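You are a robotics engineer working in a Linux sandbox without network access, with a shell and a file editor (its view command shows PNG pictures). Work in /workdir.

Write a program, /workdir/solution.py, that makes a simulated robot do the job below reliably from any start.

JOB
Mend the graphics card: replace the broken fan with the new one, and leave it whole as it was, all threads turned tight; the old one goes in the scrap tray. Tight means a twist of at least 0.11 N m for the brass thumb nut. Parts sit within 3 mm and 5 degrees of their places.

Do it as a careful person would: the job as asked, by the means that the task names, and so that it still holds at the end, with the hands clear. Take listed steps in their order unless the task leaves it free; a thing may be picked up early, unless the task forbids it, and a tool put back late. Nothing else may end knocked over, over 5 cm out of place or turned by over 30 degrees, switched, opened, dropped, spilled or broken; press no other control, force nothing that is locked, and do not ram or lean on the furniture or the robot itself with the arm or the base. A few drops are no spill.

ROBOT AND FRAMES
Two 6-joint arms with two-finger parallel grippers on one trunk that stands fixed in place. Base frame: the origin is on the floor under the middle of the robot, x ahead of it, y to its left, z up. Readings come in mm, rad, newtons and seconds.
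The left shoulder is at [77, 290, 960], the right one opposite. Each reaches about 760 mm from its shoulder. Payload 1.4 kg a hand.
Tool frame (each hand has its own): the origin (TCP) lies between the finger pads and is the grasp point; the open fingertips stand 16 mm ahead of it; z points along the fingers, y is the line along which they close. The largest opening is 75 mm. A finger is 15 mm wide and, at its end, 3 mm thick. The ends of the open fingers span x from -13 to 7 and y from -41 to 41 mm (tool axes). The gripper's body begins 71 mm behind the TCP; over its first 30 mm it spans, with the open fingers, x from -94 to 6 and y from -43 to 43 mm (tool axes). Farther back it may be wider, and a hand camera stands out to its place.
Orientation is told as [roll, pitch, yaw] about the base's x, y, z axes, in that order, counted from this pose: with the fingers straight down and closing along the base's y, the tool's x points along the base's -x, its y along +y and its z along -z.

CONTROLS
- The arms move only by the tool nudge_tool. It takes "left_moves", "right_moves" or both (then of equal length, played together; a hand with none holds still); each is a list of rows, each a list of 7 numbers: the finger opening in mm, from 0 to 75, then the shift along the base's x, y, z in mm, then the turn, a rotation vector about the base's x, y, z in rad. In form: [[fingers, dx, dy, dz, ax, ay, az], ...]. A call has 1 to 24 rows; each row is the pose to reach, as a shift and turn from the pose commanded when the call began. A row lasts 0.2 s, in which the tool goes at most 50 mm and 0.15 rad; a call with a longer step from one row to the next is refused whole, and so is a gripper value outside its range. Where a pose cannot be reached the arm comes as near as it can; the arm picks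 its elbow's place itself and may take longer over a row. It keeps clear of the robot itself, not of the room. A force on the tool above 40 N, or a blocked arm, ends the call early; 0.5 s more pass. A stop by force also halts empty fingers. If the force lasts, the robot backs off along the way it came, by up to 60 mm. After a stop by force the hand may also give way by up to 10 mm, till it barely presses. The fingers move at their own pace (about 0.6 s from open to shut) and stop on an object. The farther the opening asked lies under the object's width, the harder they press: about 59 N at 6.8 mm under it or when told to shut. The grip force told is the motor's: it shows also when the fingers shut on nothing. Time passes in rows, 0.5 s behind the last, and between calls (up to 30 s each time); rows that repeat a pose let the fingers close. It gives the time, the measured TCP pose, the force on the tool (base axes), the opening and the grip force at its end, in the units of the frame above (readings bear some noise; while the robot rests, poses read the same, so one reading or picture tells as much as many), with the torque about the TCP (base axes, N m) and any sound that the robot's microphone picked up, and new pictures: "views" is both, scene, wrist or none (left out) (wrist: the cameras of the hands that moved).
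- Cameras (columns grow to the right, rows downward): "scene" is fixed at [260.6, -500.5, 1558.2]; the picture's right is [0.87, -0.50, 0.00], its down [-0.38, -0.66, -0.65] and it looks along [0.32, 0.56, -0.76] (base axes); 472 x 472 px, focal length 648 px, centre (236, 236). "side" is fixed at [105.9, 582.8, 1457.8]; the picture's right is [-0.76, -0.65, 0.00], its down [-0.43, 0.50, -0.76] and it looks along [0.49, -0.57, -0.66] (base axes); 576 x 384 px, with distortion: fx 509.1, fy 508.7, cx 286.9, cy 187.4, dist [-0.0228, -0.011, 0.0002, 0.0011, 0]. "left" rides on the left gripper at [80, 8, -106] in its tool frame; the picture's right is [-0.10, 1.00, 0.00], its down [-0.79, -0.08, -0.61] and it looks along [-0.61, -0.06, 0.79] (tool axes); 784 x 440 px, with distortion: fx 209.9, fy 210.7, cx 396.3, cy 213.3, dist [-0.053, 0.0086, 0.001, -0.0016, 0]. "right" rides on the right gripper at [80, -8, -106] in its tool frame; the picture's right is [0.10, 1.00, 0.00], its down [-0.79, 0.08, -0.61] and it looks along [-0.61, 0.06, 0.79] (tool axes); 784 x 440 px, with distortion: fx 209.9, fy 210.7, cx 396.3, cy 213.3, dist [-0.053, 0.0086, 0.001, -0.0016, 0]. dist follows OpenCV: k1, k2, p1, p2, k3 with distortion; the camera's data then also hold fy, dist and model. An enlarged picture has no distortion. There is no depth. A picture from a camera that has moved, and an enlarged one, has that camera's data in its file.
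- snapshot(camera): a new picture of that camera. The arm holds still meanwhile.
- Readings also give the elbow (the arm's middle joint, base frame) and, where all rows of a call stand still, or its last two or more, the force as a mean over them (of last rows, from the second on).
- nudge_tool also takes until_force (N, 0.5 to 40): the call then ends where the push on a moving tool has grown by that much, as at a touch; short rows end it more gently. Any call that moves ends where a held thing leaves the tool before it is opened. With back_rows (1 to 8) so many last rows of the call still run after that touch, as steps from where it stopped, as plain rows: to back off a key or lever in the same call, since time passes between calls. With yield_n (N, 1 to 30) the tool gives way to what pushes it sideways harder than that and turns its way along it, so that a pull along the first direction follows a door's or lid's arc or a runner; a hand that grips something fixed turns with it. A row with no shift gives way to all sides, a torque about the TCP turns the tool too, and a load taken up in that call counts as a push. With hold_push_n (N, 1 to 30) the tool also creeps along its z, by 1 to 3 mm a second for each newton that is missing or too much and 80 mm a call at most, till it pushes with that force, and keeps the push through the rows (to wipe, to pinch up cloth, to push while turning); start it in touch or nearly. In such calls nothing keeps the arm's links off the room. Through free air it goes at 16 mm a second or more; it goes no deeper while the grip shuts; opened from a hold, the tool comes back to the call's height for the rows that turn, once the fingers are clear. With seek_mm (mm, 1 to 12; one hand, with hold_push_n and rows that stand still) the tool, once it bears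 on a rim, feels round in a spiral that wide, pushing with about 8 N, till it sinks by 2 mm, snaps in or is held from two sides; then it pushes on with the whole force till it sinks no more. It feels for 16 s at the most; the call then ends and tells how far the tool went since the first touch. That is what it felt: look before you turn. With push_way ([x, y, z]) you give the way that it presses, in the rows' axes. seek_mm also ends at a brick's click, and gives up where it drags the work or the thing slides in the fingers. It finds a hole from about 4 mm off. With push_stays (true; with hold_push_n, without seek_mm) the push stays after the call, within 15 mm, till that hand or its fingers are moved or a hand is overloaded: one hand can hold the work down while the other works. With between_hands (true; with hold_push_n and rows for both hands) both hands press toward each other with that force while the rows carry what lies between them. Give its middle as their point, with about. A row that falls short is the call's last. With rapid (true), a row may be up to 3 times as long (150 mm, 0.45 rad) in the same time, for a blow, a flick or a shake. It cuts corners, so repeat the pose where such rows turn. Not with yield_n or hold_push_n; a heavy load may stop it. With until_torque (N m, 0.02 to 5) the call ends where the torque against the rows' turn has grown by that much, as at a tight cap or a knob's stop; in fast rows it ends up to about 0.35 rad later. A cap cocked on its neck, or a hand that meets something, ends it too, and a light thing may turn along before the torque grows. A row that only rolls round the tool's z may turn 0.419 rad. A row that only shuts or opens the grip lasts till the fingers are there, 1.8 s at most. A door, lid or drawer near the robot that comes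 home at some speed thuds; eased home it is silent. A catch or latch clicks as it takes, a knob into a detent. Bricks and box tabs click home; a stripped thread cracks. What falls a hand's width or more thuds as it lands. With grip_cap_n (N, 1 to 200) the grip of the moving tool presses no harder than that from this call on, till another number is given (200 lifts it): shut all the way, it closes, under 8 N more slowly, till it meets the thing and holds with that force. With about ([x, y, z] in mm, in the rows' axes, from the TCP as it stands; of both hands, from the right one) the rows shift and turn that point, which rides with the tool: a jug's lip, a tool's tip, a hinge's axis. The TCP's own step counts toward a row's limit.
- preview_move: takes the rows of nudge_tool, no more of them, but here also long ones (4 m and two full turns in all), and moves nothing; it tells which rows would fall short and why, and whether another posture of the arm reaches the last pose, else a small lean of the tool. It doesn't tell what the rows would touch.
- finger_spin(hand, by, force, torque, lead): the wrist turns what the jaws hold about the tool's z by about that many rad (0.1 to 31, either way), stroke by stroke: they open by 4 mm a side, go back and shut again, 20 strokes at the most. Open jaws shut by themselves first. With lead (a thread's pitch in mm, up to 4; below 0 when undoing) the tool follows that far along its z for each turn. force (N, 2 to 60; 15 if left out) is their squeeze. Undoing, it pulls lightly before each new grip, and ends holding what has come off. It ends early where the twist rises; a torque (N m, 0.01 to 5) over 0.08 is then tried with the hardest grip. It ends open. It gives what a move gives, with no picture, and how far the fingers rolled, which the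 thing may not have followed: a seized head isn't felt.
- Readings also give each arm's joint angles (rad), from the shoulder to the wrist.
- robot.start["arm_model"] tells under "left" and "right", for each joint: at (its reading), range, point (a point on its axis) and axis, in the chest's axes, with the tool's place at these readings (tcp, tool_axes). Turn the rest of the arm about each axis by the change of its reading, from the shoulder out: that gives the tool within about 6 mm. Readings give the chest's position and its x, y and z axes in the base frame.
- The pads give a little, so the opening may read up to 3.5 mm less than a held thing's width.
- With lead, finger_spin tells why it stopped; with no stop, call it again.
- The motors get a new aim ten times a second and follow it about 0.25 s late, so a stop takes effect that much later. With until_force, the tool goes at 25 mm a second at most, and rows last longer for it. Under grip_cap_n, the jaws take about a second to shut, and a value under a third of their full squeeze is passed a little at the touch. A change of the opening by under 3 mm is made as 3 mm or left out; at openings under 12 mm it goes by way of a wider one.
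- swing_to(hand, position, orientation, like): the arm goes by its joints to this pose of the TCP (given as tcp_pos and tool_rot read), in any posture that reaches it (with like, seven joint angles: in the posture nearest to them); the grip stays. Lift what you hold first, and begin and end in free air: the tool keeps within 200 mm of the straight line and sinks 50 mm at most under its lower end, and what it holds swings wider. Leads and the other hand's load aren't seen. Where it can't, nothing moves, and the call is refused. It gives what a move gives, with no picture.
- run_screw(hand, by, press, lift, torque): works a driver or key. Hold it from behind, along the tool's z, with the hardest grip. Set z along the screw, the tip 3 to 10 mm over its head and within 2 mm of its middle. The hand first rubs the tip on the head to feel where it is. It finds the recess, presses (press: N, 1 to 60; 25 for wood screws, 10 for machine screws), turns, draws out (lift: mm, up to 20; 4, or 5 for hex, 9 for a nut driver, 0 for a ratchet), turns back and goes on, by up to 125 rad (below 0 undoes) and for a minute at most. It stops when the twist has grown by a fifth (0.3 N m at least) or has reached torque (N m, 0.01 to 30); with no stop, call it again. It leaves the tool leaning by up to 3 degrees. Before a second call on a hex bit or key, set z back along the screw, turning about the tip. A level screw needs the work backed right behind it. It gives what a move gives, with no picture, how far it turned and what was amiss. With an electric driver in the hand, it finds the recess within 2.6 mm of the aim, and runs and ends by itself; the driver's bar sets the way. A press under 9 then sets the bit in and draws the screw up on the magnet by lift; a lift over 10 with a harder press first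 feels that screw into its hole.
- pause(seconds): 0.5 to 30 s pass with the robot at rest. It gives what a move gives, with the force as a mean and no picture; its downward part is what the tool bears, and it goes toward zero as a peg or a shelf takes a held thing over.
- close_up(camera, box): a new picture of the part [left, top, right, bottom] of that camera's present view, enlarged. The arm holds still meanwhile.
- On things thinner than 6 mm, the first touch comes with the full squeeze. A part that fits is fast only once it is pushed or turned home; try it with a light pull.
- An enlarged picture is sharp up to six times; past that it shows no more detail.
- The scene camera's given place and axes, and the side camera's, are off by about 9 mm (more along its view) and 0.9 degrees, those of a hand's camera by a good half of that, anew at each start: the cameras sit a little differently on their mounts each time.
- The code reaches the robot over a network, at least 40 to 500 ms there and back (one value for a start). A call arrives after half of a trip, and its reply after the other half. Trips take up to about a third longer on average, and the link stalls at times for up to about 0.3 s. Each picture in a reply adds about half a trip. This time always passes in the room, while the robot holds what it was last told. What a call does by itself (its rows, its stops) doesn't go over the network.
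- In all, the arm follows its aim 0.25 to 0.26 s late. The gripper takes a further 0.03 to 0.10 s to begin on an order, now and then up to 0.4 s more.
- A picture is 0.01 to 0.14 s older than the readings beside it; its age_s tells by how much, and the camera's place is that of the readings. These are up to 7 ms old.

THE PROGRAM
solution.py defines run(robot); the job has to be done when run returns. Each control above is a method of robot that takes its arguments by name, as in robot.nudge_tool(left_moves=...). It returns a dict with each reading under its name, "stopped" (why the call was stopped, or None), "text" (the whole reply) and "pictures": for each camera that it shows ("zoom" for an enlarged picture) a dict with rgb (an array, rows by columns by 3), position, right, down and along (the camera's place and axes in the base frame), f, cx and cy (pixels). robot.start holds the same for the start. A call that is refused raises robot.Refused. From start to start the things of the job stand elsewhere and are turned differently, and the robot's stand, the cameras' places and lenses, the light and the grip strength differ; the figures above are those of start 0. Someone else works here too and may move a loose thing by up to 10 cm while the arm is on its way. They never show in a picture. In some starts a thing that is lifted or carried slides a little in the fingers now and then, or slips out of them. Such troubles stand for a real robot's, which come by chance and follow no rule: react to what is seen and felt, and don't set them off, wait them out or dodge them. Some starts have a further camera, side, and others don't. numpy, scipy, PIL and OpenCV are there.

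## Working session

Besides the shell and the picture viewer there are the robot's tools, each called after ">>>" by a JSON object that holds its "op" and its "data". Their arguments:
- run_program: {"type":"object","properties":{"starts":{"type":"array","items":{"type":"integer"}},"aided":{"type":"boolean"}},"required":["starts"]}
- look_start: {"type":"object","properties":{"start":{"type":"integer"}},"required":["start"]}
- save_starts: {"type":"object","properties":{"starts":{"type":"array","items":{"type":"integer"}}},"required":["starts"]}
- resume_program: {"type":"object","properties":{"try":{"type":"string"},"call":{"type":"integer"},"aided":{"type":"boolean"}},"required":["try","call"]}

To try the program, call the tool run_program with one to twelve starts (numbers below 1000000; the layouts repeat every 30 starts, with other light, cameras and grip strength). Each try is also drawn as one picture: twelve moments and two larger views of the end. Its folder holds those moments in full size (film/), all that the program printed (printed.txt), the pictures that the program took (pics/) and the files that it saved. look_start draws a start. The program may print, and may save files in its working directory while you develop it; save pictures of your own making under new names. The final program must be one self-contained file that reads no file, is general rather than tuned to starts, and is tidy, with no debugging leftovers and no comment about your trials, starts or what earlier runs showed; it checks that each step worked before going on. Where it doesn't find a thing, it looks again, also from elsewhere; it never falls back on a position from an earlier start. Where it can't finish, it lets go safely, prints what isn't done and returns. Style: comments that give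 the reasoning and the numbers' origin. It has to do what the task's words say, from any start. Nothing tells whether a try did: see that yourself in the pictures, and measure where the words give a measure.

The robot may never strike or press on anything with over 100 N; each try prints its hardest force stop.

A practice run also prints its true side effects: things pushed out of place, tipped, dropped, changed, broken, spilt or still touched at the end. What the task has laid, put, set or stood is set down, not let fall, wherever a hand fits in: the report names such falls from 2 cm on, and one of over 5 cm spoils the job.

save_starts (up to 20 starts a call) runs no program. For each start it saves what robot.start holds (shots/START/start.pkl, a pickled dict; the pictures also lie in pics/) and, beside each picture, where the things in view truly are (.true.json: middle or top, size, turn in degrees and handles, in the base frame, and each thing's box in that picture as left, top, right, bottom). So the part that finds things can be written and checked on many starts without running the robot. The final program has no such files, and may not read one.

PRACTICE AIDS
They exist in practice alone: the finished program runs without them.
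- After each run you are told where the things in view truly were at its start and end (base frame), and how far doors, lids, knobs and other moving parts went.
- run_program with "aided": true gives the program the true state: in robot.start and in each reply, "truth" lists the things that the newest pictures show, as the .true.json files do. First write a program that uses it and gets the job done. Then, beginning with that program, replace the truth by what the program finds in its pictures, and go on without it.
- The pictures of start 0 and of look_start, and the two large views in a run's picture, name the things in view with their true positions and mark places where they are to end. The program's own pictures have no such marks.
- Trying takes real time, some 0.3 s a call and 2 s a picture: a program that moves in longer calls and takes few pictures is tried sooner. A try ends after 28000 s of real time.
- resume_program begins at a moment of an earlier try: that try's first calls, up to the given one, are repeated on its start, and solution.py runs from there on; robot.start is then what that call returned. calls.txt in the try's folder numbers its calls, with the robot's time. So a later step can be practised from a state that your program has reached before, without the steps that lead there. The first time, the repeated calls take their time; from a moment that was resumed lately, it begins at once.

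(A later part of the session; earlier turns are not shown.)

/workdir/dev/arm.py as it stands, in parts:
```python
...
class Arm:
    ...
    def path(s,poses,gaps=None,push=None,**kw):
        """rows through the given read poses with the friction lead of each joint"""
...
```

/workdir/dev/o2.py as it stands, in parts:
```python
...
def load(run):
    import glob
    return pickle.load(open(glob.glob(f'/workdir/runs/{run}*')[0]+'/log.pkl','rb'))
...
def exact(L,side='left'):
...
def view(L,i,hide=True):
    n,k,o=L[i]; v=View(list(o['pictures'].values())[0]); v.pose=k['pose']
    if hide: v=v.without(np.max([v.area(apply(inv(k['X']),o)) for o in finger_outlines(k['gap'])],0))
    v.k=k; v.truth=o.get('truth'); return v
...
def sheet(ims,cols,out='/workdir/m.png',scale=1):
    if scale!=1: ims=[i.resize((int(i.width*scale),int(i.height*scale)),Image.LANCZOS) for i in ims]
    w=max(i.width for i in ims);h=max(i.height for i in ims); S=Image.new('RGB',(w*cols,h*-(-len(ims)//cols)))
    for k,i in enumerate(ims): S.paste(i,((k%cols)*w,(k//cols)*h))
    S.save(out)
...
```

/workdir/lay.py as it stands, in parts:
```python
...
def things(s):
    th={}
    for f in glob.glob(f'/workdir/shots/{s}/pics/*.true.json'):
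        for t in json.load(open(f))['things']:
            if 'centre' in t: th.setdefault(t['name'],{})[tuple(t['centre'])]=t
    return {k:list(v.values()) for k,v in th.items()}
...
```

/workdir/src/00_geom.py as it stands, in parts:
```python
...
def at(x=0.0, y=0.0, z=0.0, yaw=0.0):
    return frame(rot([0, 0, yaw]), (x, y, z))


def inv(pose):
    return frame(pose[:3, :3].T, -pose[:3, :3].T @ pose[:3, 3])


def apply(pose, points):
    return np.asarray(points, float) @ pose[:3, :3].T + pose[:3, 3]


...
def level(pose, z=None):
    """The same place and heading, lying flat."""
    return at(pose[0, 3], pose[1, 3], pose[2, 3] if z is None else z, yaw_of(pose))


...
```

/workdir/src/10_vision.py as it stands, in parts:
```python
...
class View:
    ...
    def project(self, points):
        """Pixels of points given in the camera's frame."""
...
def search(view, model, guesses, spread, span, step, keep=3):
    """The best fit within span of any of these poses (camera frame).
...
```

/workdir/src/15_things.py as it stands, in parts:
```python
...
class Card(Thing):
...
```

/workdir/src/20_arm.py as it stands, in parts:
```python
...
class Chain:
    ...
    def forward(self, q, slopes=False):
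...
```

```bash
cd /workdir && cat > dev/h5.py <<'E'
exec(open('/workdir/dev/o2.py').read())
L=load('014'); ch,R=exact(L); R=[r for r in R if r['i']<419]
T=[];D=[]
for r in R:
    J=ch.forward(r['q1'],True)[1].copy(); J[:3]/=1000
    T.append(J.T@np.r_[r['o']['left_contact_force'],r['o']['left_wrist_torque']]); D.append(r['c1']-r['q1'])
T=np.array(T);D=np.array(D)
for j in range(6):
    A=np.c_[D[:,j],np.ones(len(D))]; c=np.linalg.lstsq(A,T[:,j],rcond=None)[0]; print(j,c,np.std(T[:,j]-A@c).round(3),np.std(T[:,j]).round(3), np.degrees(np.percentile(D[:,j],[0,5,50,95,100])))
# torque about z at the end of turning strokes
for r in R:
    if r['n']>5 and r['o']['left_finger_gap']<20: print(r['i'],r['n'],np.degrees(r['c1']-r['q1']).round(1),r['o']['left_contact_force'],r['o']['left_wrist_torque'])
E
python3 dev/h5.py | head -40; grep -l "torque" runs/*/printed.txt; grep -h -i "stopped\|left the tool" runs/*/printed.txt | cut -c1-400 | head
```

```text
0 [-18.35   0.04] 0.206 0.219 [-0.54 -0.38  0.04  0.44  0.66]
1 [-13.05  -0.14] 0.57 0.606 [-2.02 -1.59 -0.74  1.1   3.45]
2 [-88.2   -0.36] 0.668 1.018 [-1.46 -1.    0.02  0.85  1.7 ]
3 [ 9.13 -0.37] 0.707 0.716 [-6.27 -0.87 -0.1   0.96  1.71]
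4 [-5.76  0.01] 0.136 0.146 [-1.1  -0.87  0.02  0.82  1.13]
5 [ 3.15 -0.03] 0.098 0.111 [-2.09 -1.88  0.06  2.08  2.48]
22 21 [-0.4 -1.4  0.9 -0.6  0.7  2.3] [5.0, -0.9, -0.7] [-0.13, -0.14, -0.05]
23 8 [-0.4 -1.4  0.7 -0.6  0.5  1. ] [4.1, -1.9, -1.2] [-0.05, -0.16, -0.05]
37 22 [-0.4 -1.4  1.  -0.7  0.3  2.4] [3.8, -1.1, -1.0] [-0.09, -0.31, -0.07]
38 8 [-0.3 -1.   0.1  0.2 -0.7  1.1] [4.6, -1.3, -1.9] [0.09, -0.16, -0.11]
52 21 [-0.4 -1.5  1.1 -0.8 -0.8  2.3] [5.1, -0.9, -1.5] [-0.07, -0.2, -0.05]
53 8 [-0.3 -1.3  0.6 -0.4 -0.9  1.3] [5.5, -2.5, -2.0] [0.12, -0.21, -0.06]
66 22 [-0.4 -1.1  0.5 -0.1 -0.8  2. ] [5.1, -1.9, -0.2] [0.06, -0.1, -0.06]
67 8 [-0.3 -1.1  0.4  0.  -0.9  1.3] [4.0, -1.6, -0.5] [0.04, -0.2, -0.07]
81 21 [-0.3 -1.1  0.5 -0.2 -0.5  2.1] [5.7, -1.0, -1.4] [0.07, 0.0, -0.09]
82 8 [-0.1 -1.1  0.1  0.1 -0.3  1.1] [4.6, -1.5, -2.5] [0.1, -0.13, -0.02]
96 21 [-0.3 -1.3  0.7 -0.1 -0.6  2.1] [4.7, -1.3, -0.9] [0.02, -0.08, -0.08]
97 8 [-0.2 -1.1  0.3  0.2 -0.8  0.8] [6.4, -2.1, -1.5] [0.11, -0.03, -0.05]
109 21 [-0.3 -1.4  0.9 -0.6 -0.4  2. ] [6.7, -2.4, -0.7] [0.08, -0.01, -0.1]
110 8 [-0.3 -1.3  0.7 -0.2 -0.6  1.5] [4.8, -1.3, -1.7] [-0.04, -0.21, -0.08]
123 21 [-0.4 -1.3  0.9 -0.5 -0.6  2.2] [4.7, -1.6, -1.1] [-0.03, -0.16, -0.07]
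124 8 [-0.3 -1.2  0.5 -0.2 -0.8  1. ] [5.3, -0.9, -1.2] [0.12, -0.14, -0.1]
137 22 [-0.3 -1.3  0.8 -0.4 -0.4  2.2] [6.5, -2.6, -0.7] [0.06, 0.04, -0.04]
138 8 [-0.3 -1.2  0.4 -0.2 -0.7  1. ] [5.8, -1.4, -1.4] [0.13, -0.13, -0.07]
150 22 [-0.4 -1.4  0.9 -0.4 -0.4  2.2] [4.4, -0.8, -0.2] [-0.04, -0.23, -0.06]
151 8 [-0.4 -1.2  0.4  0.1 -0.9  0.9] [5.1, -1.4, -1.8] [0.07, -0.15, -0.04]
164 21 [-0.4 -1.4  1.1 -0.3 -0.7  1.9] [5.9, -2.0, -1.1] [0.06, -0.1, -0.04]
165 8 [-0.2 -1.4  0.8  0.1 -0.9  1.4] [4.7, -1.9, -1.4] [0.1, -0.21, -0.07]
180 22 [-0.2 -1.5  1.  -0.7 -0.4  2.3] [5.5, -1.6, -1.1] [0.06, -0.04, -0.09]
181 8 [-0.1 -1.4  0.5 -0.1 -0.4  1.1] [4.9, -1.7, -2.3] [0.03, -0.02, -0.03]
183 8 [ 0.  -1.4 -1.1  0.8 -0.5  0.6] [-0.1, -0.1, -4.3] [0.05, -0.07, -0.03]
185 12 [-0.4 -0.9  0.2 -0.4 -0.1 -0.9] [4.5, 0.7, -0.6] [-0.01, 0.03, 0.08]
188 7 [-0.3  1.1 -0.6 -1.2  0.   0.8] [-4.4, -1.3, 2.8] [0.02, -0.04, -0.09]
205 22 [-0.2 -1.5  1.  -0.8 -0.7  2.4] [3.4, 0.8, -0.5] [0.01, -0.23, -0.08]
206 8 [-0.2 -1.3  0.7 -0.6 -0.8  1.5] [3.6, 1.3, -1.4] [0.13, -0.14, -0.06]
217 22 [-0.5 -1.3  0.9 -0.4  0.8  2.1] [4.6, -1.1, -1.4] [-0.01, -0.17, -0.07]
218 8 [-0.5 -1.2  0.6 -0.1  0.6  1.1] [4.7, -0.3, -1.5] [-0.05, 0.07, -0.08]
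230 22 [-0.3 -1.4  1.  -0.5 -0.1  2.2] [4.1, 0.5, -0.7] [0.0, -0.21, -0.08]
231 8 [-0.2 -1.3  0.7 -0.4 -1.1  1.3] [3.6, 0.2, -1.7] [0.11, -0.16, -0.07]
243 22 [-0.1 -1.3  0.9 -0.4 -0.7  2.4] [2.7, 1.1, -0.9] [-0.01, -0.19, -0.04]
runs/004_start2/printed.txt
{'position': array([ 249.9,  -82.8, 1726.2]), 'right': array([ 0.4884, -0.8726,  0.    ]), 'down': array([-0.8304, -0.4647, -0.3073]), 'along': array([ 0.2682,  0.1501, -0.9516]), 'f': 2061.5, 'cx': 458.5, 'cy': 795.7, 'age_s': 0.094, 'rgb': (472, 472, 3)} ['stopped', 'text', '3.37 times; it has an f, cx and cy of its own', 'pictures']
{'position': array([ 249.9,  -82.8, 1726.2]), 'right': array([ 0.4884, -0.8726,  0.    ]), 'down': array([-0.8304, -0.4647, -0.3073]), 'along': array([ 0.2682,  0.1501, -0.9516]), 'f': 1803.8, 'cx': 47.2, 'cy': 696.2, 'age_s': 0.099, 'rgb': (472, 472, 3)} ['stopped', 'text', '2.95 times; it has an f, cx and cy of its own', 'pictures']
{'position': array([ 249.9,  -82.8, 1726.2]), 'right': array([ 0.4884, -0.8726,  0.    ]), 'down': array([-0.8304, -0.4647, -0.3073]), 'along': array([ 0.2682,  0.1501, -0.9516]), 'f': 1803.8, 'cx': 430.7, 'cy': 622.5, 'age_s': 0.082, 'rgb': (472, 472, 3)} ['stopped', 'text', '2.95 times; it has an f, cx and cy of its own', 'pictures']
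{'position': array([ 249.9,  -82.8, 1726.2]), 'right': array([ 0.4884, -0.8726,  0.    ]), 'down': array([-0.8304, -0.4647, -0.3073]), 'along': array([ 0.2682,  0.1501, -0.9516]), 'f': 1924.1, 'cx': 18.9, 'cy': 585.3, 'age_s': 0.091, 'rgb': (472, 472, 3)} ['stopped', 'text', '3.15 times; it has an f, cx and cy of its own', 'pictures']
{'position': array([ 249.9,  -82.8, 1726.2]), 'right': array([ 0.4884, -0.8726,  0.    ]), 'down': array([-0.8304, -0.4647, -0.3073]), 'along': array([ 0.2682,  0.1501, -0.9516]), 'f': 2623.7, 'cx': 369.0, 'cy': 283.2, 'age_s': 0.077, 'rgb': (472, 472, 3)} ['stopped', 'text', '4.29 times; it has an f, cx and cy of its own', 'pictures']
{'position': array([ 249.9,  -82.8, 1726.2]), 'right': array([ 0.4884, -0.8726,  0.    ]), 'down': array([-0.8304, -0.4647, -0.3073]), 'along': array([ 0.2682,  0.1501, -0.9516]), 'f': 4123.0, 'cx': -566.4, 'cy': 343.9, 'age_s': 0.087, 'rgb': (472, 472, 3)} ['stopped', 'text', '6.74 times; it has an f, cx and cy of its own', 'pictures']
{'position': array([ 221. ,  156.8, 1119.5]), 'right': array([ 0.107 ,  0.9941, -0.0146]), 'down': array([ 0.7858, -0.0757,  0.6138]), 'along': array([ 0.6091, -0.0772, -0.7893]), 'f': 568.6, 'cx': 380.3, 'cy': 315.4, 'age_s': 0.075, 'rgb': (443, 784, 3)} ['stopped', 'text', '2.71 times; it has an f, cx and cy of its own', 'pictures']
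{'position': array([ 221. ,  156.8, 1119.5]), 'right': array([ 0.107 ,  0.9941, -0.0146]), 'down': array([ 0.7858, -0.0757,  0.6138]), 'along': array([ 0.6091, -0.0772, -0.7893]), 'f': 1326.1, 'cx': 463.6, 'cy': 401.4, 'age_s': 0.071, 'rgb': (443, 784, 3)} ['stopped', 'text', '6.32 times; it has an f, cx and cy of its own', 'pictures']
{'position': array([ 221. ,  156.8, 1119.5]), 'right': array([ 0.107 ,  0.9941, -0.0146]), 'down': array([ 0.7858, -0.0757,  0.6138]), 'along': array([ 0.6091, -0.0772, -0.7893]), 'f': 194.5, 'cx': 392.1, 'cy': 216.4, 'age_s': 0.091, 'rgb': (443, 784, 3)} ['stopped', 'text', '0.93 times; it has an f, cx and cy of its own', 'pictures']
['stopped', 'text', 'taken', 'pictures'] taken
```

```bash
cd /workdir && cat > dev/h6.py <<'E'
exec(open('/workdir/dev/o2.py').read())
sys.path.insert(0,'/workdir'); from lay import things
for s in range(30):
    th=things(s); sh=th['fan shroud'][0]; W=at(*sh['centre'],np.radians(sh['yaw']))
    f=lambda n:apply(inv(W),th[n][0]['centre'])[0].round() if n in th else None
    r=[np.hypot(*(apply(W,[u,0,0])[:2]-[60,300])).round() for u in(67,-67)]
    print(s,f('broken fan'),f('graphics card'),r,end=' | ' if s%3<2 else '\n')
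L=load('014'); k=L[388][1]; W=level(k['pose']@k['fits'][0],772)@at(1.3,-1.6)
c=Card(); c.shroud.fitted=False; c.old_fan.fitted=False; ims=[]
for i in (432,434,437,440):
    v=view(L,i); T=inv(v.pose)@W@at(0,-3); f=search(v,c.edges,[T],(5,5,5,.03,.03,.05),8,1.5); print(f.share)
    for x,y in((47.95,20),(47.95,-20),(7.95,20)):
        p=v.project(apply(f.pose,[[x,y,z] for z in(-13,-11,-9,-7,-5,-3)])); c0=p.mean(0).round().astype(int)
        im=Image.fromarray((255*np.clip(v.rgb/255*1.6,0,1)**.7).astype(np.uint8)).crop((c0[0]-30,c0[1]-30,c0[0]+30,c0[1]+30)).resize((360,360),Image.LANCZOS); d=ImageDraw.Draw(im)
        for q in (p-c0+30.5)*6: d.ellipse([q[0]-2,q[1]-2,q[0]+2,q[1]+2],fill=(255,0,0))
        ims.append(im)
sheet(ims,6)
E
python3 dev/h6.py
```

```text
0 29.0 -9.0 [np.float64(515.0), np.float64(386.0)] | 1 28.0 -9.0 [np.float64(239.0), np.float64(290.0)] | 2 28.0 -9.0 [np.float64(474.0), np.float64(433.0)]
3 28.0 -9.0 [np.float64(427.0), np.float64(407.0)] | 4 28.0 -8.0 [np.float64(512.0), np.float64(388.0)] | 5 28.0 -9.0 [np.float64(494.0), np.float64(547.0)]
6 28.0 -9.0 [np.float64(390.0), np.float64(436.0)] | 7 28.0 -9.0 [np.float64(530.0), np.float64(439.0)] | 8 28.0 -9.0 [np.float64(323.0), np.float64(428.0)]
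9 28.0 -8.0 [np.float64(507.0), np.float64(465.0)] | 10 28.0 -9.0 [np.float64(581.0), np.float64(485.0)] | 11 28.0 -9.0 [np.float64(412.0), np.float64(528.0)]
12 28.0 -9.0 [np.float64(343.0), np.float64(402.0)] | 13 28.0 -9.0 [np.float64(559.0), np.float64(460.0)] | 14 28.0 -9.0 [np.float64(365.0), np.float64(312.0)]
15 28.0 -9.0 [np.float64(468.0), np.float64(348.0)] | 16 29.0 -8.0 [np.float64(490.0), np.float64(357.0)] | 17 28.0 -9.0 [np.float64(437.0), np.float64(477.0)]
18 28.0 -10.0 [np.float64(367.0), np.float64(432.0)] | 19 29.0 -8.0 [np.float64(484.0), np.float64(352.0)] | 20 28.0 -9.0 [np.float64(553.0), np.float64(532.0)]
21 28.0 -10.0 [np.float64(559.0), np.float64(467.0)] | 22 28.0 -9.0 [np.float64(408.0), np.float64(300.0)] | 23 28.0 -9.0 [np.float64(552.0), np.float64(517.0)]
24 28.0 -9.0 [np.float64(429.0), np.float64(370.0)] | 25 28.0 -10.0 [np.float64(449.0), np.float64(363.0)] | 26 28.0 -9.0 [np.float64(388.0), np.float64(416.0)]
27 28.0 -8.0 [np.float64(535.0), np.float64(470.0)] | 28 28.0 -9.0 [np.float64(443.0), np.float64(515.0)] | 29 27.0 -9.0 [np.float64(598.0), np.float64(464.0)]
0.905940594059406
0.03389830508474576
0.7014925373134329
0.7738095238095238
```

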